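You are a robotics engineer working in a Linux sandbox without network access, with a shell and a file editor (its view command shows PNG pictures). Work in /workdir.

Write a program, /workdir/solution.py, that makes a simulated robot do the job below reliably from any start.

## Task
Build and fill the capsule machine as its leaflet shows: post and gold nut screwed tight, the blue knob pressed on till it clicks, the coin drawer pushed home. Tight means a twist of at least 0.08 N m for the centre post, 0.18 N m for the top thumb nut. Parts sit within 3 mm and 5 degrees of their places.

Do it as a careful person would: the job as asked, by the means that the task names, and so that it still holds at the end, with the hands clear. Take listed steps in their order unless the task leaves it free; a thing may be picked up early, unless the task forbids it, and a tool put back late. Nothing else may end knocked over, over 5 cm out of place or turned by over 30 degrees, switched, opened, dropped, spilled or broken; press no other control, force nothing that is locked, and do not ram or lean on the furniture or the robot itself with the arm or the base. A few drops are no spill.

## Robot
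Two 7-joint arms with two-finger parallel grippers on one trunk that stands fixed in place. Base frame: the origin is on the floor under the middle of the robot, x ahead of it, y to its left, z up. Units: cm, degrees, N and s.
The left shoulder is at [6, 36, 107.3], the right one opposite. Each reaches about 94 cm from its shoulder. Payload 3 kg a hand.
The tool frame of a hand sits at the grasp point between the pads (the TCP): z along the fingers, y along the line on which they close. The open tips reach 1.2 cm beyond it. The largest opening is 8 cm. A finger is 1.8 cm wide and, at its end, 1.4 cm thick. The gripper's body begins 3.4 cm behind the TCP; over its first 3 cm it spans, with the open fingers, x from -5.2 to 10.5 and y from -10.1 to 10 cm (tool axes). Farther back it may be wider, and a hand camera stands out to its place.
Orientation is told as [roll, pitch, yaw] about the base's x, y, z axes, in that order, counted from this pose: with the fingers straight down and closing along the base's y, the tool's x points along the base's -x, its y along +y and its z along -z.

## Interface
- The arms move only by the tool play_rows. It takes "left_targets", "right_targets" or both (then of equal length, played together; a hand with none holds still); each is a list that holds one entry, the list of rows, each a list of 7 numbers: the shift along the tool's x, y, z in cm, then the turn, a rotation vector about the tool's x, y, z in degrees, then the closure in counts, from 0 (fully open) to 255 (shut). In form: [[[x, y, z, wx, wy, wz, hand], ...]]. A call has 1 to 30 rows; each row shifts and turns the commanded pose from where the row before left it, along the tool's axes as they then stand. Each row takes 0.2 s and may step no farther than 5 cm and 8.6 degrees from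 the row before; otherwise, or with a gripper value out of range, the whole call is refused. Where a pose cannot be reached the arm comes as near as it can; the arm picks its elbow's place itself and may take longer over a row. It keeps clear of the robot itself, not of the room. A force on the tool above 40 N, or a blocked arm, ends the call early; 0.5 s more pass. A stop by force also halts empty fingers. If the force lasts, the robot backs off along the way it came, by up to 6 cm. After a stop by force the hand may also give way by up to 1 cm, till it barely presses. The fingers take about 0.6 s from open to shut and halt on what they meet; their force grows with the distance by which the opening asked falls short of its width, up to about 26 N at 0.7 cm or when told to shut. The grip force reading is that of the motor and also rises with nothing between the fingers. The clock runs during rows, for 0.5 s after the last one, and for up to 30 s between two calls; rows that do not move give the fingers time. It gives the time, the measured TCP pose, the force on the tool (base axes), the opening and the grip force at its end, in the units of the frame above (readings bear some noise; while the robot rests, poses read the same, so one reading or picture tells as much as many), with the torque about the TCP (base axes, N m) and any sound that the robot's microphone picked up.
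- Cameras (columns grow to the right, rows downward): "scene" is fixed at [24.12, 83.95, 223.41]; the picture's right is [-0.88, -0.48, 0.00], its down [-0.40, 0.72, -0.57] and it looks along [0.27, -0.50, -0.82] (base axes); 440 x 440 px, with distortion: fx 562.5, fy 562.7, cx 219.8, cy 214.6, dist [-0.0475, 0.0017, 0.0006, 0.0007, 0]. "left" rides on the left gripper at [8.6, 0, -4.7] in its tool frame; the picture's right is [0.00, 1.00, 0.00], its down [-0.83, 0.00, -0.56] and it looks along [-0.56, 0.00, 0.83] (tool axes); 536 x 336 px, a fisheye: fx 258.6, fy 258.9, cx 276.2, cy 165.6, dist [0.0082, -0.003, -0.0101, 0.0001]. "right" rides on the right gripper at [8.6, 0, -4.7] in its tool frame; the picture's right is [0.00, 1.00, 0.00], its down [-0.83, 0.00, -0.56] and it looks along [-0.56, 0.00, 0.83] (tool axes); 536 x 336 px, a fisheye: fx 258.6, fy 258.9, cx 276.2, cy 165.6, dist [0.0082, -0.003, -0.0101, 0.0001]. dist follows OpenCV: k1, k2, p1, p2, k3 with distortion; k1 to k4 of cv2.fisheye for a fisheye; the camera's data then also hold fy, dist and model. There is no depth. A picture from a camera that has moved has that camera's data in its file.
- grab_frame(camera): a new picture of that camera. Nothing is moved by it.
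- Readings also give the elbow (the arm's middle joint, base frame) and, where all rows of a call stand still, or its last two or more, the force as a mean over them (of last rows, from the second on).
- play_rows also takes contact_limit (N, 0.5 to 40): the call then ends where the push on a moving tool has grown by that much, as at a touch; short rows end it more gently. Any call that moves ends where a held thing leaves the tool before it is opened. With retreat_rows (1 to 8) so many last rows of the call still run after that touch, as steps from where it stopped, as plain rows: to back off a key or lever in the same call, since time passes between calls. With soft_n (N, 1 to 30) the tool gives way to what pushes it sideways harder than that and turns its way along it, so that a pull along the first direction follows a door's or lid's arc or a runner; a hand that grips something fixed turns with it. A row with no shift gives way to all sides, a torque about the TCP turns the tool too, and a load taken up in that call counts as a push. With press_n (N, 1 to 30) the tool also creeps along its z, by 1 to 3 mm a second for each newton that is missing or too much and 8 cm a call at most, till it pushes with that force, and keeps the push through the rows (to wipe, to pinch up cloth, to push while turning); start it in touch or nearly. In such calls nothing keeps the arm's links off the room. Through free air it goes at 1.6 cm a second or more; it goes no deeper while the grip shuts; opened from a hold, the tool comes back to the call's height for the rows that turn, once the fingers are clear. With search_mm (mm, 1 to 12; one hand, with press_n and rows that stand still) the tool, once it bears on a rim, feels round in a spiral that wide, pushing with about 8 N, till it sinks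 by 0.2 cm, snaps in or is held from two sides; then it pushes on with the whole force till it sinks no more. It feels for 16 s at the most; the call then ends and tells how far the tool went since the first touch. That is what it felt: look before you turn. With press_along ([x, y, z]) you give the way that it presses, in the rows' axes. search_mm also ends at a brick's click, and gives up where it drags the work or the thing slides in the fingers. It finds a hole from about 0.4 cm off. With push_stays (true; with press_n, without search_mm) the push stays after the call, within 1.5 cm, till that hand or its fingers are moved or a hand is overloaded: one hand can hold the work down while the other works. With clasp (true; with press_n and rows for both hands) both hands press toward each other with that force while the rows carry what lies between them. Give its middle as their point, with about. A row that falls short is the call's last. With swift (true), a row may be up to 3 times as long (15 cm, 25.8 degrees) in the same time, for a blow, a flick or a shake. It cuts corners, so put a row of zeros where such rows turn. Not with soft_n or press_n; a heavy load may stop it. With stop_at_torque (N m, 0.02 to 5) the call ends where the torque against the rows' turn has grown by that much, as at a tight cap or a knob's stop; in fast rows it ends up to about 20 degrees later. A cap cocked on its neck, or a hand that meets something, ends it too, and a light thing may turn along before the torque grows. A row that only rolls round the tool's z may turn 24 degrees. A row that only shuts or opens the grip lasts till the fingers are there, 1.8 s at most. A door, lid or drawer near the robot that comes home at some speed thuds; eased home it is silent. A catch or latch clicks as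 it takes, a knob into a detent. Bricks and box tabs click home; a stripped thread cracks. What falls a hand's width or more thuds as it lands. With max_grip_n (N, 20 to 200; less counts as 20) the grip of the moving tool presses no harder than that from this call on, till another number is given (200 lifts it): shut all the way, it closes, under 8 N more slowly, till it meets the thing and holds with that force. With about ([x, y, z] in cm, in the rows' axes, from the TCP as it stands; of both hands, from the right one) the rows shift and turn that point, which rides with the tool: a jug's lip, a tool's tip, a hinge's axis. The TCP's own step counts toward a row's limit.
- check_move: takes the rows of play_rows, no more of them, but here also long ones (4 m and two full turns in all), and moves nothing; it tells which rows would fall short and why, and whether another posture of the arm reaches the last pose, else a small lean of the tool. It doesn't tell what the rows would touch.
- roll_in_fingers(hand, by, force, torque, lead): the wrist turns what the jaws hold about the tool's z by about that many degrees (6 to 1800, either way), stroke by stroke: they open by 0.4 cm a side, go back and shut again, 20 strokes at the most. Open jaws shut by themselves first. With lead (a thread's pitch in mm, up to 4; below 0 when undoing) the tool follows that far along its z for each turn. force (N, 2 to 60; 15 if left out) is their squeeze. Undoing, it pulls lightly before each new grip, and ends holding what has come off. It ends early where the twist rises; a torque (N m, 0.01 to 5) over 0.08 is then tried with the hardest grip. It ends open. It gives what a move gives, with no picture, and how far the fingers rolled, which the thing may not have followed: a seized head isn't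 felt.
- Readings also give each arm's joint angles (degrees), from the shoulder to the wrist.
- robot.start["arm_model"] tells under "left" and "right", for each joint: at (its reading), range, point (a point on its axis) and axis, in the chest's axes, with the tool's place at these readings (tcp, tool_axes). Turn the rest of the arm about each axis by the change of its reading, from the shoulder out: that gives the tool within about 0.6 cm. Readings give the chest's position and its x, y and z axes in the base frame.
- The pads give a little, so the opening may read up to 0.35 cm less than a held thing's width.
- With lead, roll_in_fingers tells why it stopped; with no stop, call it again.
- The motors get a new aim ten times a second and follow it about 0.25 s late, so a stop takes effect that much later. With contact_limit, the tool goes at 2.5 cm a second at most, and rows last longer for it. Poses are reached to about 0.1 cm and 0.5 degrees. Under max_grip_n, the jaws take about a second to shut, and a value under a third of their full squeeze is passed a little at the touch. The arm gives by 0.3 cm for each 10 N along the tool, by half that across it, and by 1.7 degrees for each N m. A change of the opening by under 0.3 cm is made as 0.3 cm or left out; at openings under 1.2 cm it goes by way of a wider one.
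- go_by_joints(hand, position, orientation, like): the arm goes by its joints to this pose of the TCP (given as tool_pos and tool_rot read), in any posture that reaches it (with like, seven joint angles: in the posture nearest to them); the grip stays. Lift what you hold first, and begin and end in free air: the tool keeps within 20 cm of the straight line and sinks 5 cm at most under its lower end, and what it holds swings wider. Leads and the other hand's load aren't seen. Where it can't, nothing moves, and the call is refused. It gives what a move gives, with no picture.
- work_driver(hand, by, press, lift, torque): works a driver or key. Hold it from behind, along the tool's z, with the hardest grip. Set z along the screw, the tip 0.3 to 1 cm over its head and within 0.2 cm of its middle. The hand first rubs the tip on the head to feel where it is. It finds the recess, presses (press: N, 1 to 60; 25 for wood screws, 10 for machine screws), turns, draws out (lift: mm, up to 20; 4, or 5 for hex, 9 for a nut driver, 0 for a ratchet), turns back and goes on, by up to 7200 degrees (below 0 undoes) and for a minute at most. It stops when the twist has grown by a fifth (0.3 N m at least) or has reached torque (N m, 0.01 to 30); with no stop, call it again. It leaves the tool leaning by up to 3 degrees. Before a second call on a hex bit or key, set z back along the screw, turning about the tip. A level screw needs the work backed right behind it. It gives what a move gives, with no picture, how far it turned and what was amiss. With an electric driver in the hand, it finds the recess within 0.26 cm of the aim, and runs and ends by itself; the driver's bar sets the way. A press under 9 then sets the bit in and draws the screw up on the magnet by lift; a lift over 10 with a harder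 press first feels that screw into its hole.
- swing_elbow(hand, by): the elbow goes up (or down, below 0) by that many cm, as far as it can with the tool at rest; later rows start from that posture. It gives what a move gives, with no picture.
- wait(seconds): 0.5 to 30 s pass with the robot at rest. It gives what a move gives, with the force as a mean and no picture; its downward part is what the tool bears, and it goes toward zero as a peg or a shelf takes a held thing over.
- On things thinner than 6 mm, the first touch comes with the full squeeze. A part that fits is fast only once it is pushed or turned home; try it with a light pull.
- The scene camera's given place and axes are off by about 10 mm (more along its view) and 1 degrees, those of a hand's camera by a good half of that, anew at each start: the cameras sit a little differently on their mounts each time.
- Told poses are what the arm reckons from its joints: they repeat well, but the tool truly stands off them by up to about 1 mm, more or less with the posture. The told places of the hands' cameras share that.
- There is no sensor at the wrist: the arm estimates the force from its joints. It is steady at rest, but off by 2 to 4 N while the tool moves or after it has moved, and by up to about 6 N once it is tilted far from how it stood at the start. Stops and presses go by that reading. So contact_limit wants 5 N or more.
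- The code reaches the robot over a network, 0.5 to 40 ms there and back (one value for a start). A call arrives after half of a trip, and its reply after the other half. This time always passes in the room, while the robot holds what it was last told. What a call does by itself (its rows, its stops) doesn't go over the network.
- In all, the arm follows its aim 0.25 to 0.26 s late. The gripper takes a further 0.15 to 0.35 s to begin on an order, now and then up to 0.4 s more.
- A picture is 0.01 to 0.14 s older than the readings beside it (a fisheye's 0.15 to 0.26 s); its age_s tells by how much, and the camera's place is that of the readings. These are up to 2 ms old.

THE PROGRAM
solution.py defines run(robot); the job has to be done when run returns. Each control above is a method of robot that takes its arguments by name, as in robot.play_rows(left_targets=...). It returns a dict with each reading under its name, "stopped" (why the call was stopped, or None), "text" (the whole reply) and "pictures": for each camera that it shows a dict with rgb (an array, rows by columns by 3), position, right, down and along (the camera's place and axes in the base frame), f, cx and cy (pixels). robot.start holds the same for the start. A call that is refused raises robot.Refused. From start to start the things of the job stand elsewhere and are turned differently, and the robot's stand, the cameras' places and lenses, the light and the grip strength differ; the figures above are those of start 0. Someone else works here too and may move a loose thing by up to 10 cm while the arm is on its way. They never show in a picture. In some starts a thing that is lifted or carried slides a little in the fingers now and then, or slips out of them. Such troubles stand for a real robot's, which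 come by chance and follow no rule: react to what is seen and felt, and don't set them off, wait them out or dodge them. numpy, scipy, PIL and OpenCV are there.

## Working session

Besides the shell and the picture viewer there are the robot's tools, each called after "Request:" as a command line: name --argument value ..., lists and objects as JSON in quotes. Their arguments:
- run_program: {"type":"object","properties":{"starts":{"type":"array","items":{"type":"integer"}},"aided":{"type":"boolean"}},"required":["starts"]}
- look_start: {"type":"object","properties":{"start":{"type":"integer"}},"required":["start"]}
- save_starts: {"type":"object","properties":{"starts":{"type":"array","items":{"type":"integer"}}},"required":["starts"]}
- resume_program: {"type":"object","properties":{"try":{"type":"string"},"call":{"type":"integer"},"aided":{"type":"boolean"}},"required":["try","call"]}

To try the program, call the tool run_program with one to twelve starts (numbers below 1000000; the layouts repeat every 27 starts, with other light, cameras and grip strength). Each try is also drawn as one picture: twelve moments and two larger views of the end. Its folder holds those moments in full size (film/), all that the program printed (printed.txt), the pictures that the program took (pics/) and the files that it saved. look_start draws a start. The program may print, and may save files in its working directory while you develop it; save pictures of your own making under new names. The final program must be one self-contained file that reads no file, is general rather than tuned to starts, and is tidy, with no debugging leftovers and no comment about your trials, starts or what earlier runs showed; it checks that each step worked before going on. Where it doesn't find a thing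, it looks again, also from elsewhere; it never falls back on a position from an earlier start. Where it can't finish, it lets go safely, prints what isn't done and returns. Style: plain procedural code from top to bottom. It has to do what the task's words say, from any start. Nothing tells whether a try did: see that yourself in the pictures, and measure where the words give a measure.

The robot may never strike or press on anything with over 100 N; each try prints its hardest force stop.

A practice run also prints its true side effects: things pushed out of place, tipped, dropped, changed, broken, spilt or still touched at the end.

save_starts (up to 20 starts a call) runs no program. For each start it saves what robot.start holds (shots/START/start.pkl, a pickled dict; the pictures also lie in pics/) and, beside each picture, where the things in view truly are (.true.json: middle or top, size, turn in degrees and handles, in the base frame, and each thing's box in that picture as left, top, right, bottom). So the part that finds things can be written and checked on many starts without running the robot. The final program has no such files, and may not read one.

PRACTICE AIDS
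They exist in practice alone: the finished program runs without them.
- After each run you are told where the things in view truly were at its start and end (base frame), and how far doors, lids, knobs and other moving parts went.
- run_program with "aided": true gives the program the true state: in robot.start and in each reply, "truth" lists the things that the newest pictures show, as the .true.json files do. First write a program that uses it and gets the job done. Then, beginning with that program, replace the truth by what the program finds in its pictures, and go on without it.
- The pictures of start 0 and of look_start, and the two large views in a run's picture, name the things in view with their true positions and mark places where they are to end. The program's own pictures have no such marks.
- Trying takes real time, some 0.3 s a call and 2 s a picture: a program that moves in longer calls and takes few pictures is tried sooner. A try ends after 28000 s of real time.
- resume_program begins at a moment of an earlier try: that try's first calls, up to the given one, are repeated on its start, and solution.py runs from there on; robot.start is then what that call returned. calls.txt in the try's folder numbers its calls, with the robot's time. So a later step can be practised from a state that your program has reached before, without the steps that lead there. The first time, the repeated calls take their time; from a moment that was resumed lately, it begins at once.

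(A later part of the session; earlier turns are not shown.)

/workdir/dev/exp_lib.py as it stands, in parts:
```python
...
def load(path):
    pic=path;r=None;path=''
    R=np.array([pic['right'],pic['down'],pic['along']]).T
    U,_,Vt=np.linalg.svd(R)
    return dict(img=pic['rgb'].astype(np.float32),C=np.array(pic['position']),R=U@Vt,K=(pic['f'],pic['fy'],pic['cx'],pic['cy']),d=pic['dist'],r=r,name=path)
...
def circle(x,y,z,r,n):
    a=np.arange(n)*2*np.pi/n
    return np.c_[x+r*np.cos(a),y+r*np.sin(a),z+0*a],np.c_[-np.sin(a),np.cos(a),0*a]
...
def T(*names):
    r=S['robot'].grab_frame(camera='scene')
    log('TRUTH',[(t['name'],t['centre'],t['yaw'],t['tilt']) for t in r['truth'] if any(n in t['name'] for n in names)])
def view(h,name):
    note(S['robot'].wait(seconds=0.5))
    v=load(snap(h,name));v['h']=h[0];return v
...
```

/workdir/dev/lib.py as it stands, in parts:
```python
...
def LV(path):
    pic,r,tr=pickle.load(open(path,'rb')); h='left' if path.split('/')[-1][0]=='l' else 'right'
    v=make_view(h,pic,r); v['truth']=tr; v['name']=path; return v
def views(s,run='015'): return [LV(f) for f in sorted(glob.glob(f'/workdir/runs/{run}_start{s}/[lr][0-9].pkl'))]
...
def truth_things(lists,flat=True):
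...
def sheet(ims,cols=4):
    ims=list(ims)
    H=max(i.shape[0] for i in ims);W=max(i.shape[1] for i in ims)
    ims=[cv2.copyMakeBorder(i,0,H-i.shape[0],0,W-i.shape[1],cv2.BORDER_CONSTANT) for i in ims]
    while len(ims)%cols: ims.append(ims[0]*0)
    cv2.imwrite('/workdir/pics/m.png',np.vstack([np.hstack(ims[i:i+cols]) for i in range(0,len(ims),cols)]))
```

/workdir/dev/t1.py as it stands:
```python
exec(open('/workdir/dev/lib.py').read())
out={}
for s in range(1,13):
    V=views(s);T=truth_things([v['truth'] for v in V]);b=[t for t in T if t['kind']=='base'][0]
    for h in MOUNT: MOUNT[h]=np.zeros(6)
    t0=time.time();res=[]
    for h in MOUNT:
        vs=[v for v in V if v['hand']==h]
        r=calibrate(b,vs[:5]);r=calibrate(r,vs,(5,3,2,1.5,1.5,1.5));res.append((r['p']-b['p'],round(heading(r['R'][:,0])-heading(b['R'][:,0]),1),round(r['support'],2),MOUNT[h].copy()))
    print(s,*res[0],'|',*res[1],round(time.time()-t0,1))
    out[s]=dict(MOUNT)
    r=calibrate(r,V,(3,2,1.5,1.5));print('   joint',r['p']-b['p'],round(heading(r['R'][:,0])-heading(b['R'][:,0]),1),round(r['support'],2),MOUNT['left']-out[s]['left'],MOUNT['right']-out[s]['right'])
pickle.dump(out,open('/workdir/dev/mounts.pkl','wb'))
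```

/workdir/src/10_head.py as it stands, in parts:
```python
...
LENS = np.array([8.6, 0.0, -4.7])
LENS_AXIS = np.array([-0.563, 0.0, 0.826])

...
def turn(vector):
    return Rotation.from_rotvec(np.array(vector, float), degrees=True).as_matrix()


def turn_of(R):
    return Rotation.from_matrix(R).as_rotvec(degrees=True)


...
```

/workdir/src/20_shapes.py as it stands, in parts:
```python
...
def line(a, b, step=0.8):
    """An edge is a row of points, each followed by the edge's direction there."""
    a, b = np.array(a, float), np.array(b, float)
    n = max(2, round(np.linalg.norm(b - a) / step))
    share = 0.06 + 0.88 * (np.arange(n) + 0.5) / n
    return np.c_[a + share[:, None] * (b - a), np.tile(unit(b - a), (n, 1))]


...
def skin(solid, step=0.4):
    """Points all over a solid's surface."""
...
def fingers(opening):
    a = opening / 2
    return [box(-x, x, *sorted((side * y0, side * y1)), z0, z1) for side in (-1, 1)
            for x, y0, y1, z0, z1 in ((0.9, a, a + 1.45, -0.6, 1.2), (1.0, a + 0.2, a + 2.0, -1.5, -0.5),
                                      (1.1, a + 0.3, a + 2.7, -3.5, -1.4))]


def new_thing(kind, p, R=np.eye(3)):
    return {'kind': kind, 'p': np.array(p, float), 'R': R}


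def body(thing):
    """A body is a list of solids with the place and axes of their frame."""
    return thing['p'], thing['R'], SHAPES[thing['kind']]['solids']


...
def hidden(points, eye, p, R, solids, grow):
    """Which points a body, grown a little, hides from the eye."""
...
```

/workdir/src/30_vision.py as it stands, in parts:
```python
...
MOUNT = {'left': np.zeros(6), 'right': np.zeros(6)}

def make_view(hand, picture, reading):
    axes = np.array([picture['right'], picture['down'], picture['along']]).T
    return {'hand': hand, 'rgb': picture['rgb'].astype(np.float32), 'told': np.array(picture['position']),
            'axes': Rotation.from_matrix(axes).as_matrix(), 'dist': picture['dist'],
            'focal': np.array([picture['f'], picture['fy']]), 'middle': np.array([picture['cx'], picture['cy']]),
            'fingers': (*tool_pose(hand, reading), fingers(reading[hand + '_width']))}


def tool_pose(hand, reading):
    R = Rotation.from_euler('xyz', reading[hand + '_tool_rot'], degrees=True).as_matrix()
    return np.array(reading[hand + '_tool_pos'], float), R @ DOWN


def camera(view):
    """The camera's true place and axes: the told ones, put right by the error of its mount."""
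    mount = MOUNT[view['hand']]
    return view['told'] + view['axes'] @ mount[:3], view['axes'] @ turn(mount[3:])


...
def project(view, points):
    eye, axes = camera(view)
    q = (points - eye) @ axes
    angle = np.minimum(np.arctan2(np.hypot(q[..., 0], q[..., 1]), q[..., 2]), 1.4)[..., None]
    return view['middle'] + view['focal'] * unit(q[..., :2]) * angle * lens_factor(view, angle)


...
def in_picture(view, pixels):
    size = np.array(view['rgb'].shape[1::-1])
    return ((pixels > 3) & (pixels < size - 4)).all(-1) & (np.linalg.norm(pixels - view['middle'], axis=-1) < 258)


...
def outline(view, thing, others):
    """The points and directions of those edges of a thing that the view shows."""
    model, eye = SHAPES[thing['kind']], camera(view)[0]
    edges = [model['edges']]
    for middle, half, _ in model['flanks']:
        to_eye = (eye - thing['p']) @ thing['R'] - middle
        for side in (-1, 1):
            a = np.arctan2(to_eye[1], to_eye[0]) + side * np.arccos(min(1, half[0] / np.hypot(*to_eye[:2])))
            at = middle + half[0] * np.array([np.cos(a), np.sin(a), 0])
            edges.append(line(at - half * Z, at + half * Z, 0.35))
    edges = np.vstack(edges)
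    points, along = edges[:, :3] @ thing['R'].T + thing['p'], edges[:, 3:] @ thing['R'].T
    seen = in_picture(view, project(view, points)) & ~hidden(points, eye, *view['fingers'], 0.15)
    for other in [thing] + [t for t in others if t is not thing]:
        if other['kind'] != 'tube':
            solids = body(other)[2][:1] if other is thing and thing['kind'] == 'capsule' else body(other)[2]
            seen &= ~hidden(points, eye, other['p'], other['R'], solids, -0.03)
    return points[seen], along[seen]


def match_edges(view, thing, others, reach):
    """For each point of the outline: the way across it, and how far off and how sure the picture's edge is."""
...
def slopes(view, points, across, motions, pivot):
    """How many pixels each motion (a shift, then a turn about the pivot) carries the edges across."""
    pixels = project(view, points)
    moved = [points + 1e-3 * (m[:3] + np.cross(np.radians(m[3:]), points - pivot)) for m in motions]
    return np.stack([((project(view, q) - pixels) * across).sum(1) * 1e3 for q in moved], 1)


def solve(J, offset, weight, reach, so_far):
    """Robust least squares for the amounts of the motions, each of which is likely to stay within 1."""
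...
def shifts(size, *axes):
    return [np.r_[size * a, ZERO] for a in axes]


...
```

View /workdir/pics/m.png

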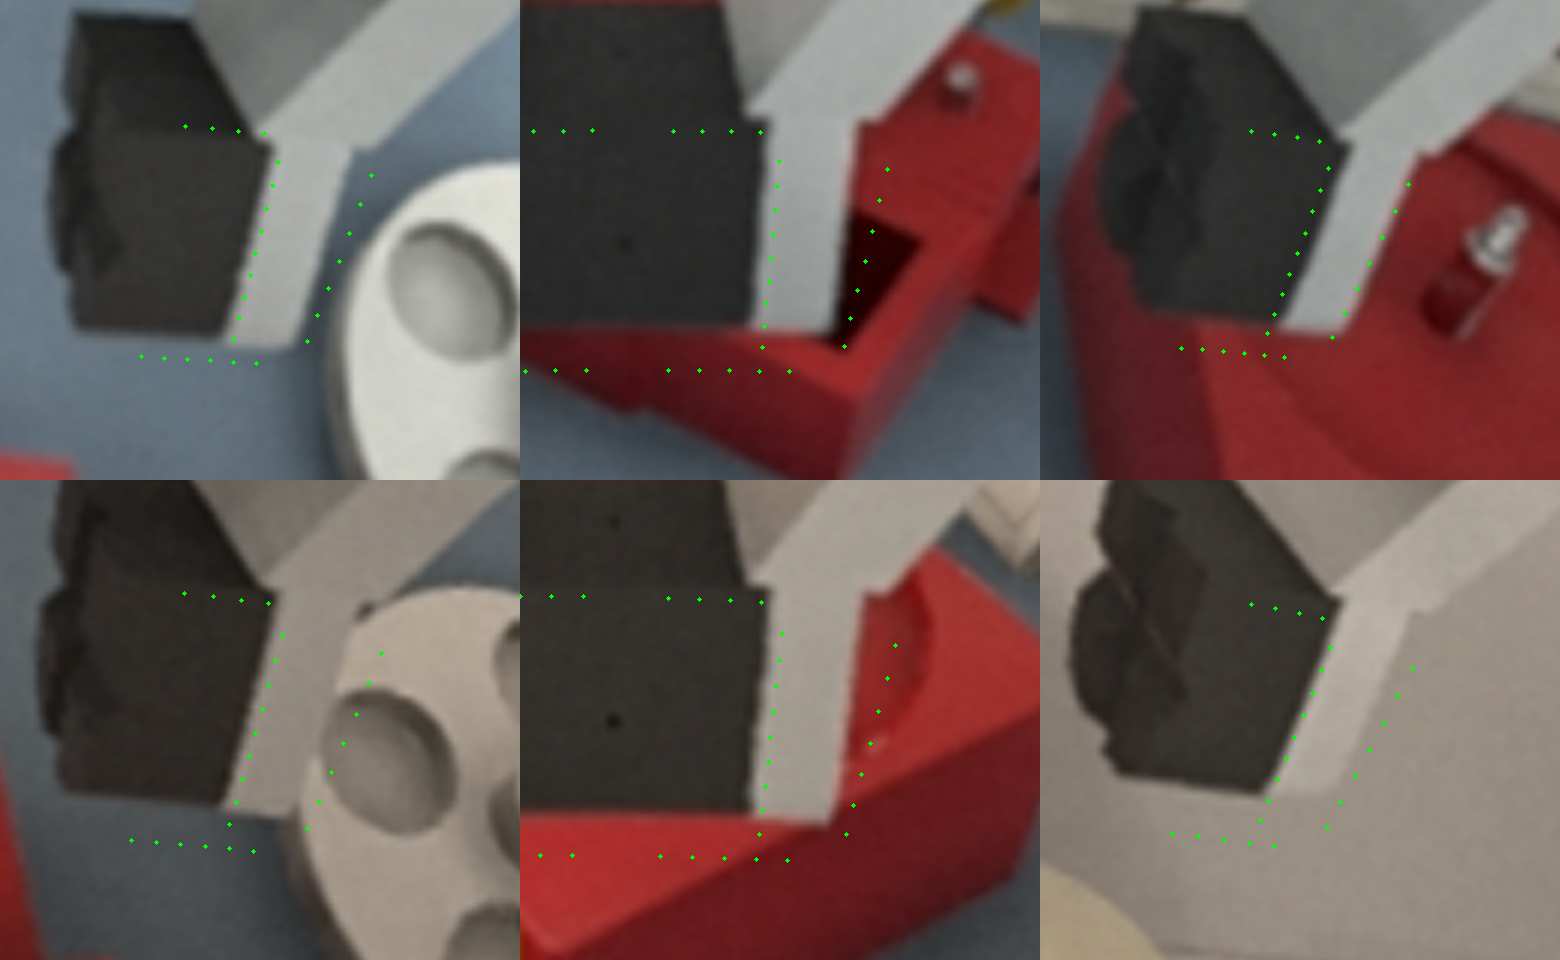

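```bash
cat > /workdir/dev/t3.py <<'EOF'
exec(open('/workdir/dev/lib.py').read())
M=pickle.load(open('/workdir/dev/mounts.pkl','rb'))
def fing(w,q):
    a=w/2;E=[]
    for s in (-1,1):
        P=lambda y,z,x=q['x']:(x,s*(a+y),z)
        E+=[line(P(0.1,q['tip']),P(1.2,q['tip']),0.1),line(P(q['pad'],-0.5),P(q['pad'],0.9),0.14),line(P(q['o'],-0.5),P(q['o'],0.9),0.14)]
    return np.vstack(E)
q=dict(x=0.9,tip=0.95,pad=0.8,o=1.25)
data=[]
for s in range(1,13):
    for f in 'l4 l5 l6 l1 r1 r4 r5 r6'.split():
        p=f'/workdir/runs/015_start{s}/{f}.pkl';v=LV(p);w=pickle.load(open(p,'rb'))[1][v['hand']+'_width'];data.append((s,v,w))
for reach in (6,5,4,4):
    Js=[];os=[];ws=[];per={}
    for s,v,w in data:
        MOUNT.update(M[s]);SHAPES['f']=dict(solids=[],edges=fing(w,q),flanks=[])
        p,R,_=v['fingers'];v2=dict(v,fingers=(p,R,[]))
        P,n,off,wt=match_edges(v2,new_thing('f',p,R),[],reach)
        if len(P)!=len(fing(w,q)): continue
        f=lambda q:(project(v,fing(w,q)[:,:3]@R.T+p)*n).sum(1)
        Js.append(np.stack([(f({**q,k:q[k]+1e-3})-f(q))*1e3 for k in q],1));os.append(off);ws.append(wt)
    st=solve(np.vstack(Js),np.concatenate(os),np.concatenate(ws),reach*2,np.zeros(4))
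    for k,d in zip(q,st):q[k]+=d
    print(q,len(Js))
# per camera offset of the fingers in tool axes
for s in range(1,13):
  row=[]
  for h in MOUNT:
    MOUNT.update(M[s]);d=np.zeros(3)
    for reach in (7,5,3,2,1.5):
      rows=[]
      for s2,v,w in data:
        if s2!=s or v['hand']!=h: continue
        SHAPES['f']=dict(solids=[],edges=fing(w,q),flanks=[]);p,R,_=v['fingers'];v2=dict(v,fingers=(p,R,[]))
        P,n,off,wt=match_edges(v2,new_thing('f',p+R@d,R),[],reach);rows.append((slopes(v,P,n,shifts(1,*R.T),p),off,wt))
      J,o,w_=(np.concatenate(a) for a in zip(*rows));st=solve(J,o,w_,reach,d);d+=st
    row+=[d,np.round(np.median(abs(J@st-o)),2)]
  print(s,*row)
EOF
cd /workdir; python dev/t3.py
```

```text
{'x': np.float64(0.9396125141758068), 'tip': np.float64(0.9350902379967518), 'pad': np.float64(0.877085825901078), 'o': np.float64(1.3107859079743993)} 96
{'x': np.float64(0.9975058562210296), 'tip': np.float64(0.8940764161102293), 'pad': np.float64(0.8648239416204614), 'o': np.float64(1.3407816218254722)} 96
{'x': np.float64(1.0047468708005403), 'tip': np.float64(0.8854819117296223), 'pad': np.float64(0.8634327567746815), 'o': np.float64(1.350099027944495)} 96
{'x': np.float64(1.004112398062899), 'tip': np.float64(0.884200094923993), 'pad': np.float64(0.8640188288265812), 'o': np.float64(1.3538045904806189)} 96
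1 [-0.03 -0.05  0.06] 0.63 [0.03 0.03 0.09] 0.52
2 [-0.1   0.14  0.03] 0.42 [-0.07 -0.    0.04] 0.43
3 [0.   0.03 0.23] 0.41 [0.01 0.07 0.02] 0.43
4 [-0.09 -0.05 -0.08] 0.43 [-0.07  0.05  0.03] 0.62
5 [ 0.03 -0.03  0.  ] 0.47 [ 0.01  0.05 -0.13] 0.79
6 [ 0.13 -0.03  0.1 ] 0.52 [ 0.14  0.02 -0.06] 0.5
7 [-0.27 -0.07  0.35] 0.47 [0.02 0.12 0.03] 0.44
8 [ 0.11 -0.02  0.04] 0.44 [ 0.11  0.02 -0.1 ] 0.49
9 [-0.08  0.14  0.  ] 0.58 [-0.04  0.01  0.04] 0.48
10 [-0.23 -0.01  0.1 ] 0.51 [ 0.07  0.01 -0.09] 0.83
11 [-0.1   0.05 -0.03] 0.5 [-0.13  0.05  0.02] 0.55
12 [ 0.17  0.02 -0.05] 0.49 [ 0.05  0.02 -0.12] 0.44
```

```bash
cd /workdir; sed -i "s/for f in 'l4 l5 l6 l1 r1 r4 r5 r6'.split():/for f in sys.argv[1].split():/" dev/t3.py; sed -i 's/^q=dict.*/q=dict(x=0.9,tip=0.9,pad=0.86,o=1.35)/; s/    st=solve(np.vstack(Js)/    Js=[j*[0,1,1,1] for j in Js];st=solve(np.vstack(Js)/' dev/t3.py; python dev/t3.py "l0 l1 l2 l6 r0 r1 r2 r6" | tail -13;  python dev/t3.py "l4 r4" | tail -13;  python dev/t3.py "l5 r5" | tail -13 | head -1
```

```text
{'x': np.float64(0.9), 'tip': np.float64(0.9669683304465028), 'pad': np.float64(0.9352349741978577), 'o': np.float64(1.4411022756379661)} 96
1 [-0.13 -0.03  0.06] 0.44 [0.02 0.03 0.08] 0.29
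2 [-0.03  0.19  0.03] 0.41 [-0.06 -0.01 -0.05] 0.43
3 [ 0.08 -0.11  0.07] 0.36 [-0.03  0.07  0.09] 0.34
4 [-0.2   0.06  0.06] 0.65 [ 0.    0.   -0.05] 0.54
5 [ 0.07 -0.08 -0.02] 0.46 [-0.07  0.09 -0.07] 0.39
6 [ 0.07 -0.08  0.12] 0.51 [-0.01  0.11  0.07] 0.27
7 [0.2  0.04 0.06] 0.65 [-0.04  0.11  0.04] 0.51
8 [ 0.14 -0.05  0.02] 0.71 [-0.02  0.11 -0.03] 0.34
9 [-0.15  0.14  0.07] 0.66 [-0.02 -0.01  0.02] 0.3
10 [-0.17 -0.05  0.08] 0.44 [ 0.04  0.02 -0.02] 0.41
11 [-0.13  0.18 -0.  ] 0.37 [-0.07  0.   -0.07] 0.36
12 [ 0.   -0.1   0.04] 0.37 [-0.05  0.09 -0.07] 0.28
{'x': np.float64(0.9), 'tip': np.float64(0.9216419576982503), 'pad': np.float64(0.9137615283869015), 'o': np.float64(1.410410200490065)} 24
1 [0.09 0.16 0.03] 0.12 [0.03 0.07 0.06] 0.1
2 [ 0.12 -0.12  0.12] 0.19 [ 0.09  0.07 -0.03] 0.14
3 [-0.12  0.04 -0.02] 0.2 [ 0.06 -0.02  0.02] 0.12
4 [0.14 0.07 0.13] 0.17 [ 0.01  0.1  -0.  ] 0.1
5 [-0.12 -0.   -0.07] 0.09 [ 0.03 -0.02 -0.07] 0.12
6 [-0.09  0.07  0.01] 0.22 [ 0.05 -0.02  0.03] 0.16
7 [-0.09  0.01 -0.07] 0.17 [ 0.04 -0.    0.05] 0.17
8 [-0.09  0.05 -0.04] 0.17 [ 0.03 -0.   -0.03] 0.16
9 [0.13 0.05 0.16] 0.15 [0.03 0.08 0.01] 0.12
10 [0.07 0.13 0.12] 0.19 [ 0.05  0.06 -0.07] 0.14
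11 [ 0.07 -0.03  0.12] 0.21 [-0.01  0.13  0.01] 0.15
12 [-0.07  0.1  -0.01] 0.17 [ 0.03 -0.04 -0.08] 0.14
{'x': np.float64(0.9), 'tip': np.float64(0.9809536764453969), 'pad': np.float64(0.8047712091692709), 'o': np.float64(1.3264218536199146)} 24
```

```bash
cat > /workdir/dev/t4.py <<'EOF'
exec(open('/workdir/dev/lib.py').read())
np.set_printoptions(precision=3)
for s in (7,):
    V=views(s)
    A0=None
    for v in V:
        p,R,_=v['fingers'];A=R.T@v['axes']
        if A0 is None:A0=A
        print(v['name'][-6:],R.T@(v['told']-p),turn_of(A0.T@A))
V=[v for v in V if v['hand']=='left']
sheet([cv2.resize(v['rgb'][225:300,110:190].astype(np.uint8)[...,::-1],None,fx=5,fy=5,interpolation=cv2.INTER_CUBIC) for v in V if v['name'][-5] not in '45'],4)
EOF
cd /workdir; python dev/t4.py
```

```text
l0.pkl [ 8.703 -0.088 -4.761] [0. 0. 0.]
l1.pkl [ 8.678  0.096 -4.721] [-0.053  0.11   0.004]
l2.pkl [ 8.735 -0.084 -4.695] [ 0.001  0.008 -0.036]
l3.pkl [ 8.524 -0.144 -4.711] [-0.083 -0.035 -0.024]
l4.pkl [ 8.444 -0.026 -4.842] [-0.143 -0.03   0.002]
l5.pkl [ 8.634 -0.133 -4.68 ] [-0.048  0.012  0.046]
l6.pkl [ 8.751 -0.002 -4.685] [-0.024  0.004 -0.013]
l7.pkl [ 8.762  0.012 -4.651] [-0.078  0.032 -0.03 ]
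l8.pkl [ 8.751 -0.085 -4.72 ] [-0.034  0.078 -0.035]
r0.pkl [ 8.527  0.047 -4.735] [-0.095  0.059  0.016]
r1.pkl [ 8.636  0.071 -4.735] [-0.064  0.012  0.02 ]
r2.pkl [ 8.553  0.041 -4.77 ] [-0.057  0.055 -0.024]
r3.pkl [ 8.502 -0.031 -4.73 ] [-0.121  0.021  0.005]
r4.pkl [ 8.593 -0.052 -4.738] [-0.204  0.008  0.018]
r5.pkl [ 8.527  0.013 -4.778] [-0.103  0.08   0.043]
r6.pkl [ 8.603  0.052 -4.772] [-0.096  0.046 -0.009]
```

```bash
cat > /workdir/dev/t4.py <<'EOF'
exec(open('/workdir/dev/lib.py').read())
np.set_printoptions(precision=3)
for s in (7,11,3):
    V=views(s)
    for h in MOUNT:
      vs=[v for v in V if v['hand']==h]
      A=np.vstack([np.c_[v['fingers'][1],np.eye(3)] for v in vs]);b=np.concatenate([v['told']-v['fingers'][0] for v in vs])
      x=np.linalg.lstsq(A,b,rcond=None)[0];print(s,h,x,np.abs(A@x-b).max())
      if s==7:
        for v in vs: print('   ',v['fingers'][0],v['told']-v['fingers'][0]-v['fingers'][1]@LENS)
EOF
cd /workdir; python dev/t4.py
```

```text
7 left [ 8.576 -0.006 -4.708 -0.168  0.004  0.006] 0.02846986785526262
    [63.39  0.63 92.9 ] [-0.146 -0.013  0.022]
    [68.12 -7.63 93.1 ] [-0.123  0.016  0.02 ]
    [70.82 -3.94 92.35] [-0.159 -0.002 -0.005]
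    [72.89  0.13 93.13] [-0.16  -0.032  0.01 ]
    [69.49 -5.84 93.22] [-0.208  0.033  0.028]
    [68.06 14.   95.97] [-0.134 -0.034 -0.011]
    [67.93 14.02 96.03] [-0.149 -0.001  0.024]
    [68.06 32.   95.97] [-0.169  0.012 -0.006]
    [75.94 22.01 93.99] [-0.171 -0.028  0.02 ]
7 right [ 8.582 -0.003 -4.717  0.013  0.066  0.035] 0.022668093690071167
    [ 62.5  -11.38  92.88] [0.033 0.065 0.058]
    [71.42 -2.37 93.14] [0.033 0.072 0.035]
    [70.61 -7.91 92.37] [0.027 0.057 0.07 ]
    [ 75.19 -11.05  93.09] [0.016 0.102 0.03 ]
    [69.85 -5.65 93.25] [-0.022  0.055  0.027]
    [ 68.01 -19.96  96.02] [0.034 0.085 0.057]
    [ 68.03 -19.97  95.97] [0.017 0.052 0.07 ]
11 left [ 8.589 -0.002 -4.781  0.142  0.081 -0.064] 0.027266686566866483
11 right [ 8.576 -0.006 -4.775  0.021 -0.057 -0.027] 0.03196500618949294
3 left [ 8.579  0.001 -4.75  -0.17  -0.036 -0.038] 0.04790794817623478
3 right [ 8.576  0.009 -4.734  0.005  0.069  0.017] 0.039927479784658715
```

```bash
cd /workdir; python - <<'EOF'
import re
s=open('src/30_vision.py').read()
a=s.index("def make_view");b=s.index("def tool_pose")
s=s[:a]+'''def make_view(hand, picture, reading):
    p, R = tool_pose(hand, reading)
    return {'hand': hand, 'rgb': picture['rgb'].astype(np.float32), 'dist': picture['dist'],
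            'focal': np.array([picture['f'], picture['fy']]), 'middle': np.array([picture['cx'], picture['cy']]),
            'p': p, 'R': R, 'opening': reading[hand + '_width']}


'''+s[b:]
s=s.replace('''    """The camera's true place and axes: the told ones, put right by the error of its mount."""
    mount = MOUNT[view['hand']]
    return view['told'] + view['axes'] @ mount[:3], view['axes'] @ turn(mount[3:])''','''    """The camera's place and axes, from the tool's pose and the measured error of the mount."""
    mount, axes = MOUNT[view['hand']], view['R'] @ LENS_AXES
    return view['p'] + view['R'] @ LENS + axes @ mount[:3], axes @ turn(mount[3:])''')
s=s.replace("hidden(points, eye, *view['fingers'], 0.15)","hidden(points, eye, view['p'], view['R'], fingers(view['opening']), 0.15)")
open('src/30_vision.py','w').write(s)
s=open('src/10_head.py').read()
s=s.replace("LENS_AXIS = np.array([-0.563, 0.0, 0.826])","LENS_AXES = np.array([[0.0, 1.0, 0.0], [-0.8290, 0.0, -0.5592], [-0.5592, 0.0, 0.8290]]).T")
open('src/10_head.py','w').write(s)
EOF
sed -i "s/p,R,_=v\['fingers'\];v2=dict(v,fingers=(p,R,\[\]))/p,R=v['p'],v['R'];v2=dict(v,opening=99)/" dev/t3.py; python dev/t1.py | cut -c1-200;  python dev/t3.py "l0 l1 l2 l6 r0 r1 r2 r6" | tail -13
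```

```text
1 [ 0.06  0.12 -0.07] -0.3 0.87 [ 0.4  -0.22 -0.33 -0.34 -0.02  0.5 ] | [-0.04 -0.05 -0.13] -0.4 0.92 [-0.62 -0.63  0.87 -0.74 -0.3   0.34] 0.5
   joint [-0.03 -0.04 -0.1 ] -0.4 0.78 [-0.16 -0.03 -0.02 -0.05  0.04  0.15] [-0.01  0.02 -0.01 -0.    0.03  0.03]
2 [-0.01 -0.06 -0.14] -0.1 0.91 [-0.16  0.09  0.92  0.09 -0.63  0.23] | [ 0.02 -0.04 -0.06] -0.2 0.93 [-0.44  0.71  0.36 -0.14  0.35  0.01] 0.5
   joint [-0.   -0.05 -0.09] -0.1 0.91 [ 0.01  0.02 -0.03 -0.01 -0.01  0.01] [ 0.   -0.03  0.02 -0.03 -0.02 -0.07]
3 [-0.07 -0.02 -0.04] -0.5 0.93 [ 0.11 -0.88  0.5  -0.47  0.05  0.26] | [ 0.03 -0.06  0.07] -0.6 0.94 [-0.26 -0.45  0.47 -0.66  0.13 -0.16] 0.5
   joint [-0.03 -0.04 -0.05] -0.5 0.88 [ 0.02  0.03  0.03  0.04 -0.04 -0.05] [ 0.04 -0.11  0.06 -0.07 -0.06 -0.05]
4 [-0.11 -0.04 -0.05] -0.3 0.92 [ 0.16 -0.1   0.12 -0.77  0.29  0.23] | [-0.08 -0.   -0.11] -0.3 0.88 [-0.68  0.52  0.78 -0.69 -0.39 -0.75] 0.5
   joint [-0.1  -0.02 -0.07] -0.3 0.9 [-0.   -0.    0.02  0.01  0.02 -0.02] [ 0.01  0.02 -0.05  0.   -0.03 -0.08]
5 [ 0.02 -0.    0.1 ] 0.6 0.92 [ 0.37  0.74 -0.26 -0.61  0.76 -0.42] | [ 0.   -0.03  0.03] 0.4 0.89 [-0.09  0.27 -0.44 -0.61 -0.1   0.04] 0.5
   joint [ 0.01 -0.02  0.07] 0.5 0.91 [-0.   -0.03  0.03 -0.02 -0.01  0.01] [-0.02  0.   -0.03 -0.05  0.04 -0.06]
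6 [-0.01  0.1  -0.08] 0.4 0.85 [-0.29  0.35  1.56 -0.35 -0.2   0.12] | [ 0.02 -0.04 -0.04] 0.3 0.91 [ 0.32 -0.33 -0.14 -0.47  0.36  0.19] 0.5
   joint [ 0.01  0.01 -0.06] 0.4 0.81 [-0.01  0.04  0.01  0.01 -0.09 -0.02] [ 0.01  0.01 -0.01  0.03  0.03 -0.04]
7 [ 0.02 -0.02 -0.07] -0.0 0.84 [-0.77  0.18  0.72  0.59 -0.41 -0.58] | [-0.03  0.01 -0.08] -0.1 0.91 [-0.18 -0.54  0.98 -0.82  0.24 -0.09] 0.5
   joint [-0.01 -0.   -0.06] -0.1 0.85 [ 0.01 -0.01 -0.   -0.   -0.03  0.05] [-0.03  0.    0.   -0.02  0.04  0.05]
8 [-0.04  0.07 -0.08] 0.6 0.91 [ 0.03  0.01  0.98 -0.31 -0.05 -0.91] | [-0.02  0.   -0.09] 0.3 0.93 [-0.02 -0.1   0.72 -0.49  0.12  0.42] 0.5
   joint [-0.03  0.03 -0.08] 0.5 0.9 [-0.   -0.   -0.   -0.01  0.    0.01] [-0.02 -0.01 -0.01 -0.04  0.05 -0.08]
9 [ 0.03  0.01 -0.01] 0.1 0.92 [-0.55 -0.42 -0.32 -0.18  0.78 -0.19] | [-0.01 -0.05 -0.05] 0.0 0.94 [-0.46 -0.11 -0.75 -0.1  -0.06 -0.22] 0.5
   joint [ 0.01 -0.03 -0.05] 0.0 0.91 [-0.   -0.03  0.02 -0.03 -0.01  0.01] [-0.02  0.02  0.    0.01  0.05  0.04]
10 [0.01 0.05 0.06] 0.0 0.92 [ 0.34 -0.49  0.34 -0.5  -0.29  0.36] | [-0.02 -0.04 -0.04] -0.1 0.93 [-0.08  0.05 -0.62  0.26 -0.18  0.18] 0.5
   joint [-0.01 -0.02  0.02] -0.1 0.88 [-0.04 -0.05  0.02 -0.08  0.01  0.07] [-0.02  0.05 -0.05  0.02  0.05  0.  ]
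11 [-0.01  0.07  0.06] -0.0 0.94 [ 0.3   0.21  0.52 -0.36 -0.77 -0.25] | [-0.09  0.06  0.06] -0.3 0.77 [ 0.39 -0.28  0.25  0.29 -0.32 -0.32] 0.5
   joint [-0.03  0.05  0.07] -0.2 0.84 [ 0.01 -0.01 -0.02 -0.03 -0.03  0.06] [-0.08  0.02  0.04 -0.03  0.12  0.09]
12 [-0.   -0.03 -0.06] 0.3 0.88 [ 0.42  0.    0.68 -0.39  0.18  0.22] | [-0.03  0.07 -0.02] 0.2 0.94 [-0.13 -0.68 -0.05 -1.23  0.51  0.34] 0.5
   joint [-0.01  0.04 -0.05] 0.2 0.85 [ 0.    0.01  0.02  0.03  0.03 -0.05] [-0.02 -0.02  0.02 -0.02  0.01  0.03]
{'x': np.float64(0.9), 'tip': np.float64(0.9662053419635518), 'pad': np.float64(0.9275444590017824), 'o': np.float64(1.4207664942609097)} 96
1 [-0.04  0.06  0.01] 0.14 [0.   0.04 0.01] 0.16
2 [0.01 0.04 0.07] 0.2 [-0.    0.01 -0.01] 0.16
3 [-0.    0.02  0.02] 0.14 [-0.01  0.04 -0.  ] 0.17
4 [ 0.    0.02 -0.  ] 0.19 [-0.02  0.05  0.03] 0.2
5 [ 0.   -0.01 -0.04] 0.14 [-0.02  0.05 -0.07] 0.13
6 [ 0.02  0.01 -0.01] 0.16 [ 0.03  0.01 -0.02] 0.16
7 [-0.01  0.03  0.02] 0.18 [-0.    0.05  0.  ] 0.18
8 [0.   0.03 0.  ] 0.18 [-0.01  0.04  0.05] 0.17
9 [-0.    0.04  0.02] 0.16 [0.   0.03 0.  ] 0.11
10 [-0.01  0.04  0.01] 0.14 [-0.03  0.05 -0.04] 0.18
11 [-0.    0.03 -0.04] 0.13 [-0.01  0.1  -0.06] 0.16
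12 [0.01 0.03 0.02] 0.13 [-0.02  0.01  0.01] 0.12
```

```bash
cat > /workdir/dev/t5.py <<'EOF'
exec(open('/workdir/dev/lib.py').read())
M=pickle.load(open('/workdir/dev/mounts.pkl','rb'))
def tablecol(rgb):
    a=rgb[::3,::3].reshape(-1,3);m=(a[:,2]>1.2*a[:,0]+2)&(a[:,2]<2.0*a[:,0])&(a[:,1]>a[:,0]);return np.median(a[m],0),m.mean()
D={}
for s in range(1,13):
    V=views(s);MOUNT.update(M[s]);T=truth_things([v['truth'] for v in V])
    print(s,[tuple(int(x) for x in tablecol(v['rgb'])[0]) for v in (V[0],V[4],V[6],V[9],V[13],V[15])],[round(tablecol(v['rgb'])[1],2) for v in (V[6],V[15])])
    for v in V:
        tc,_=tablecol(v['rgb']);im=cv2.GaussianBlur(v['rgb'],(0,0),0.8)*(np.array([90,112,138])/tc).astype(np.float32)
        hsv=cv2.cvtColor(im/255,cv2.COLOR_RGB2HSV);eye=camera(v)[0]
        for t in T+['table']:
            if t=='table':
                g=np.stack(np.meshgrid(np.arange(57,95,1.),np.arange(-28,38,1.),[74.]),-1).reshape(-1,3);k='table';P=g
                ok=np.ones(len(P),bool)
                for o in T: ok&=~hidden(P,eye,*body(o),0.3)
            else:
                k=t['kind'];so=SHAPES[k]['solids'][0];P=skin((so[0],so[1]-0.25,so[2]),0.5)@t['R'].T+t['p'];ok=np.ones(len(P),bool)
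                for o in T:
                    if o is not t: ok&=~hidden(P,eye,*body(o),0.3)
            uv=project(v,P);ok&=in_picture(v,uv)&~hidden(P,eye,v['p'],v['R'],fingers(v['opening']),0.3)
            ij=uv[ok].round().astype(int);h=hsv[ij[:,1],ij[:,0]];h[:,0]=(h[:,0]+60)%360-60
            if len(h):D.setdefault(k,[]).append(h[np.random.randint(len(h),size=200)])
im=np.full((800,1500,3),255,np.uint8)
col=dict(base=(0,0,255),lid=(0,0,160),wheel=(128,128,128),capsule=(0,200,255),nut=(0,100,100),holder=(200,0,200),knob=(255,0,0),drawer=(0,180,0),table=(200,200,0))
for k,l in D.items():
    a=np.vstack(l);print(k,np.percentile(a[:,0],[3,20,50,80,97]).round(),np.percentile(a[:,1],[3,20,50,80,97]),np.percentile(a[:,2],[3,20,50,80,97]))
    if k in col:
      for h,s,v in a[np.random.randint(len(a),size=4000)]:
        cv2.circle(im,(int((h+60)*3),int(790-s*780)),1,col[k],-1)
        if k in('capsule','nut','holder','wheel','table'):cv2.circle(im,(int(1080+v*400),int(790-s*780)),1,col[k],-1)
cv2.imwrite('/workdir/pics/m.png',im)
EOF
cd /workdir; python dev/t5.py
```

```text
1 [(88, 103, 113), (101, 118, 130), (91, 106, 117), (84, 98, 108), (85, 98, 108), (106, 122, 134)] [np.float64(0.51), np.float64(0.35)]
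2 [(82, 97, 112), (101, 119, 137), (90, 108, 125), (90, 108, 124), (99, 118, 136), (95, 113, 131)] [np.float64(0.53), np.float64(0.36)]
3 [(98, 114, 128), (97, 114, 128), (100, 117, 132), (92, 105, 115), (99, 113, 123), (90, 103, 113)] [np.float64(0.54), np.float64(0.21)]
4 [(83, 100, 116), (97, 117, 135), (96, 116, 134), (82, 98, 113), (99, 118, 135), (98, 116, 134)] [np.float64(0.54), np.float64(0.35)]
5 [(122, 135, 149), (119, 132, 145), (114, 127, 140), (119, 138, 157), (115, 135, 152), (110, 129, 145)] [np.float64(0.06), np.float64(0.36)]
6 [(89, 108, 126), (84, 102, 120), (103, 126, 147), (86, 104, 117), (85, 102, 115), (87, 104, 118)] [np.float64(0.52), np.float64(0.35)]
7 [(90, 103, 119), (98, 112, 129), (102, 118, 136), (87, 105, 122), (94, 113, 132), (93, 111, 129)] [np.float64(0.53), np.float64(0.38)]
8 [(84, 100, 116), (89, 107, 123), (93, 112, 129), (94, 115, 133), (101, 123, 143), (102, 124, 144)] [np.float64(0.53), np.float64(0.38)]
9 [(94, 113, 128), (99, 118, 134), (101, 122, 139), (105, 121, 133), (93, 108, 118), (98, 113, 124)] [np.float64(0.52), np.float64(0.31)]
10 [(82, 99, 115), (90, 109, 126), (85, 104, 120), (83, 103, 122), (93, 114, 135), (98, 120, 142)] [np.float64(0.54), np.float64(0.37)]
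numpy/_core/fromnumeric.py:3860: RuntimeWarning: Mean of empty slice.
  return _methods._mean(a, axis=axis, dtype=dtype,
numpy/_core/_methods.py:136: RuntimeWarning: invalid value encountered in divide
  ret = um.true_divide(
Traceback (most recent call last):
  File "/workdir/dev/t5.py", line 8, in <module>
    print(s,[tuple(int(x) for x in tablecol(v['rgb'])[0]) for v in (V[0],V[4],V[6],V[9],V[13],V[15])],[round(tablecol(v['rgb'])[1],2) for v in (V[6],V[15])])
             ~~~~~^^^^^^^^^^^^^^^^^^^^^^^^^^^^^^^^^^^^^^^
  File "/workdir/dev/t5.py", line 8, in <genexpr>
    print(s,[tuple(int(x) for x in tablecol(v['rgb'])[0]) for v in (V[0],V[4],V[6],V[9],V[13],V[15])],[round(tablecol(v['rgb'])[1],2) for v in (V[6],V[15])])
                   ~~~^^^
ValueError: cannot convert float NaN to integer
```

View /workdir/pics/m.png

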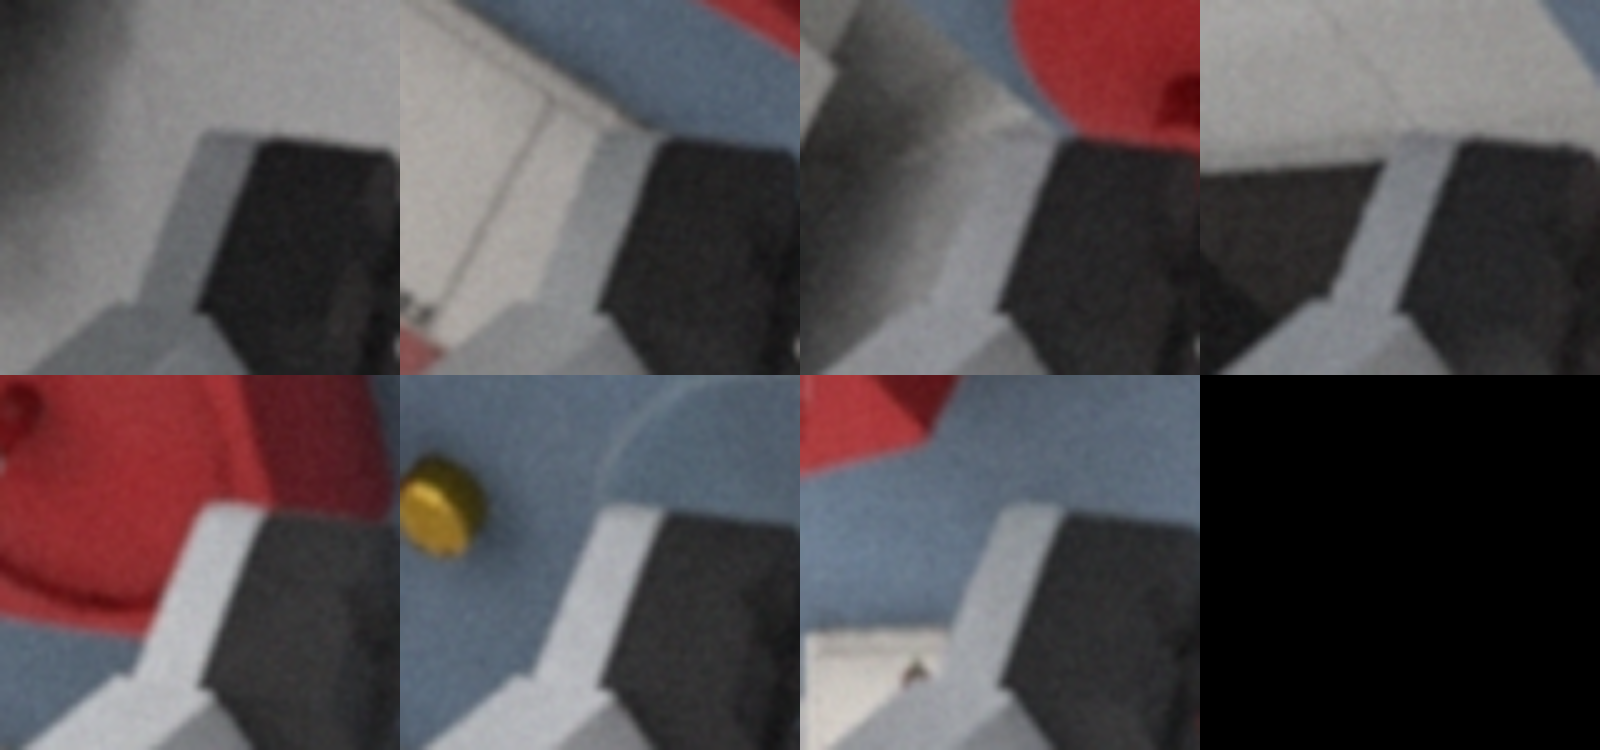

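```bash
cd /workdir; python - <<'EOF'
s=open('dev/t5.py').read()
a=s.index('def tablecol');b=s.index('D={}')
s=s[:a]+'''def tablecol(rgb):
    a=cv2.blur(rgb,(5,5))[::3,::3].reshape(-1,3);a=a[a.sum(1)>120];r=a[:,2]/(a[:,0]+1);lo,hi=np.percentile(r,[80,95]);return np.median(a[(r>=lo)&(r<=hi)],0),0
'''+s[b:]
s=s.replace("    print(s,[tuple(int(x) for x in tablecol(v['rgb'])[0]) for v in (V[0],V[4],V[6],V[9],V[13],V[15])],[round(tablecol(v['rgb'])[1],2) for v in (V[6],V[15])])","    print(s,np.array([(lambda c:c[2]/c[0])(tablecol(v['rgb'])[0]) for v in V]))")
open('dev/t5.py','w').write(s)
EOF
python dev/t5.py
```

```text
1 [1.29 1.29 1.29 1.28 1.29 1.31 1.3  1.3  1.3  1.28 1.27 1.28 1.26 1.29 1.27 1.27]
2 [1.37 1.38 1.37 1.36 1.37 1.39 1.39 1.39 1.39 1.39 1.37 1.39 1.37 1.38 1.38 1.39]
3 [1.31 1.32 1.32 1.31 1.33 1.34 1.34 1.34 1.34 1.24 1.23 1.24 1.24 1.24 1.24 1.24]
4 [1.4  1.4  1.39 1.37 1.4  1.42 1.41 1.42 1.42 1.38 1.36 1.38 1.35 1.38 1.36 1.36]
5 [1.19 1.19 1.2  1.18 1.19 1.21 1.21 1.21 1.21 1.32 1.32 1.32 1.33 1.33 1.31 1.32]
6 [1.42 1.43 1.43 1.42 1.44 1.44 1.43 1.44 1.44 1.36 1.36 1.37 1.37 1.36 1.37 1.36]
7 [1.33 1.33 1.33 1.32 1.34 1.36 1.35 1.35 1.35 1.41 1.41 1.41 1.41 1.42 1.4  1.4 ]
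8 [1.39 1.4  1.39 1.39 1.4  1.41 1.41 1.41 1.4  1.43 1.42 1.43 1.42 1.42 1.42 1.42]
9 [1.37 1.37 1.37 1.36 1.37 1.38 1.39 1.39 1.38 1.27 1.26 1.27 1.26 1.28 1.27 1.27]
10 [1.4  1.42 1.4  1.4  1.41 1.42 1.43 1.42 1.43 1.47 1.47 1.47 1.46 1.47 1.47 1.46]
11 [1.19 1.2  1.19 1.19 1.19 1.19 1.2  1.2  1.19 1.12 1.11 1.12 1.12 1.12 1.12 1.12]
12 [1.49 1.49 1.5  1.48 1.49 1.51 1.5  1.51 1.51 1.35 1.35 1.35 1.34 1.35 1.35 1.35]
base [-12.  -6.  -4.  -3.  36.] [0.47 0.64 0.68 0.72 0.86] [0.24 0.36 0.5  0.56 0.61]
wheel [205. 208. 210. 212. 215.] [0.09 0.1  0.11 0.12 0.14] [0.36 0.52 0.68 0.8  0.86]
capsule [39. 43. 45. 46. 48.] [0.33 0.45 0.53 0.61 0.81] [0.27 0.42 0.51 0.56 0.62]
tube [202. 209. 210. 211. 213.] [0.16 0.31 0.33 0.34 0.36] [0.44 0.49 0.52 0.55 0.6 ]
lid [-10.  -5.  -4.  -4.  -3.] [0.47 0.62 0.68 0.7  0.83] [0.37 0.51 0.55 0.59 0.63]
nut [41. 44. 46. 52. 61.] [0.33 0.57 0.67 0.71 0.77] [0.2  0.25 0.48 0.55 0.67]
table [210. 212. 213. 214. 215.] [0.3  0.33 0.34 0.35 0.36] [0.37 0.48 0.53 0.57 0.63]
drawer [108. 111. 115. 119. 132.] [0.47 0.55 0.61 0.72 0.93] [0.18 0.26 0.33 0.46 0.59]
knob [219. 220. 220. 221. 221.] [0.65 0.73 0.78 0.82 0.85] [0.33 0.42 0.59 0.72 0.79]
post [ 18. 203. 214. 218. 234.] [0.02 0.07 0.13 0.18 0.27] [0.27 0.31 0.37 0.53 0.76]
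holder [32. 34. 35. 36. 40.] [0.1  0.29 0.35 0.38 0.42] [0.26 0.33 0.42 0.49 0.54]
```

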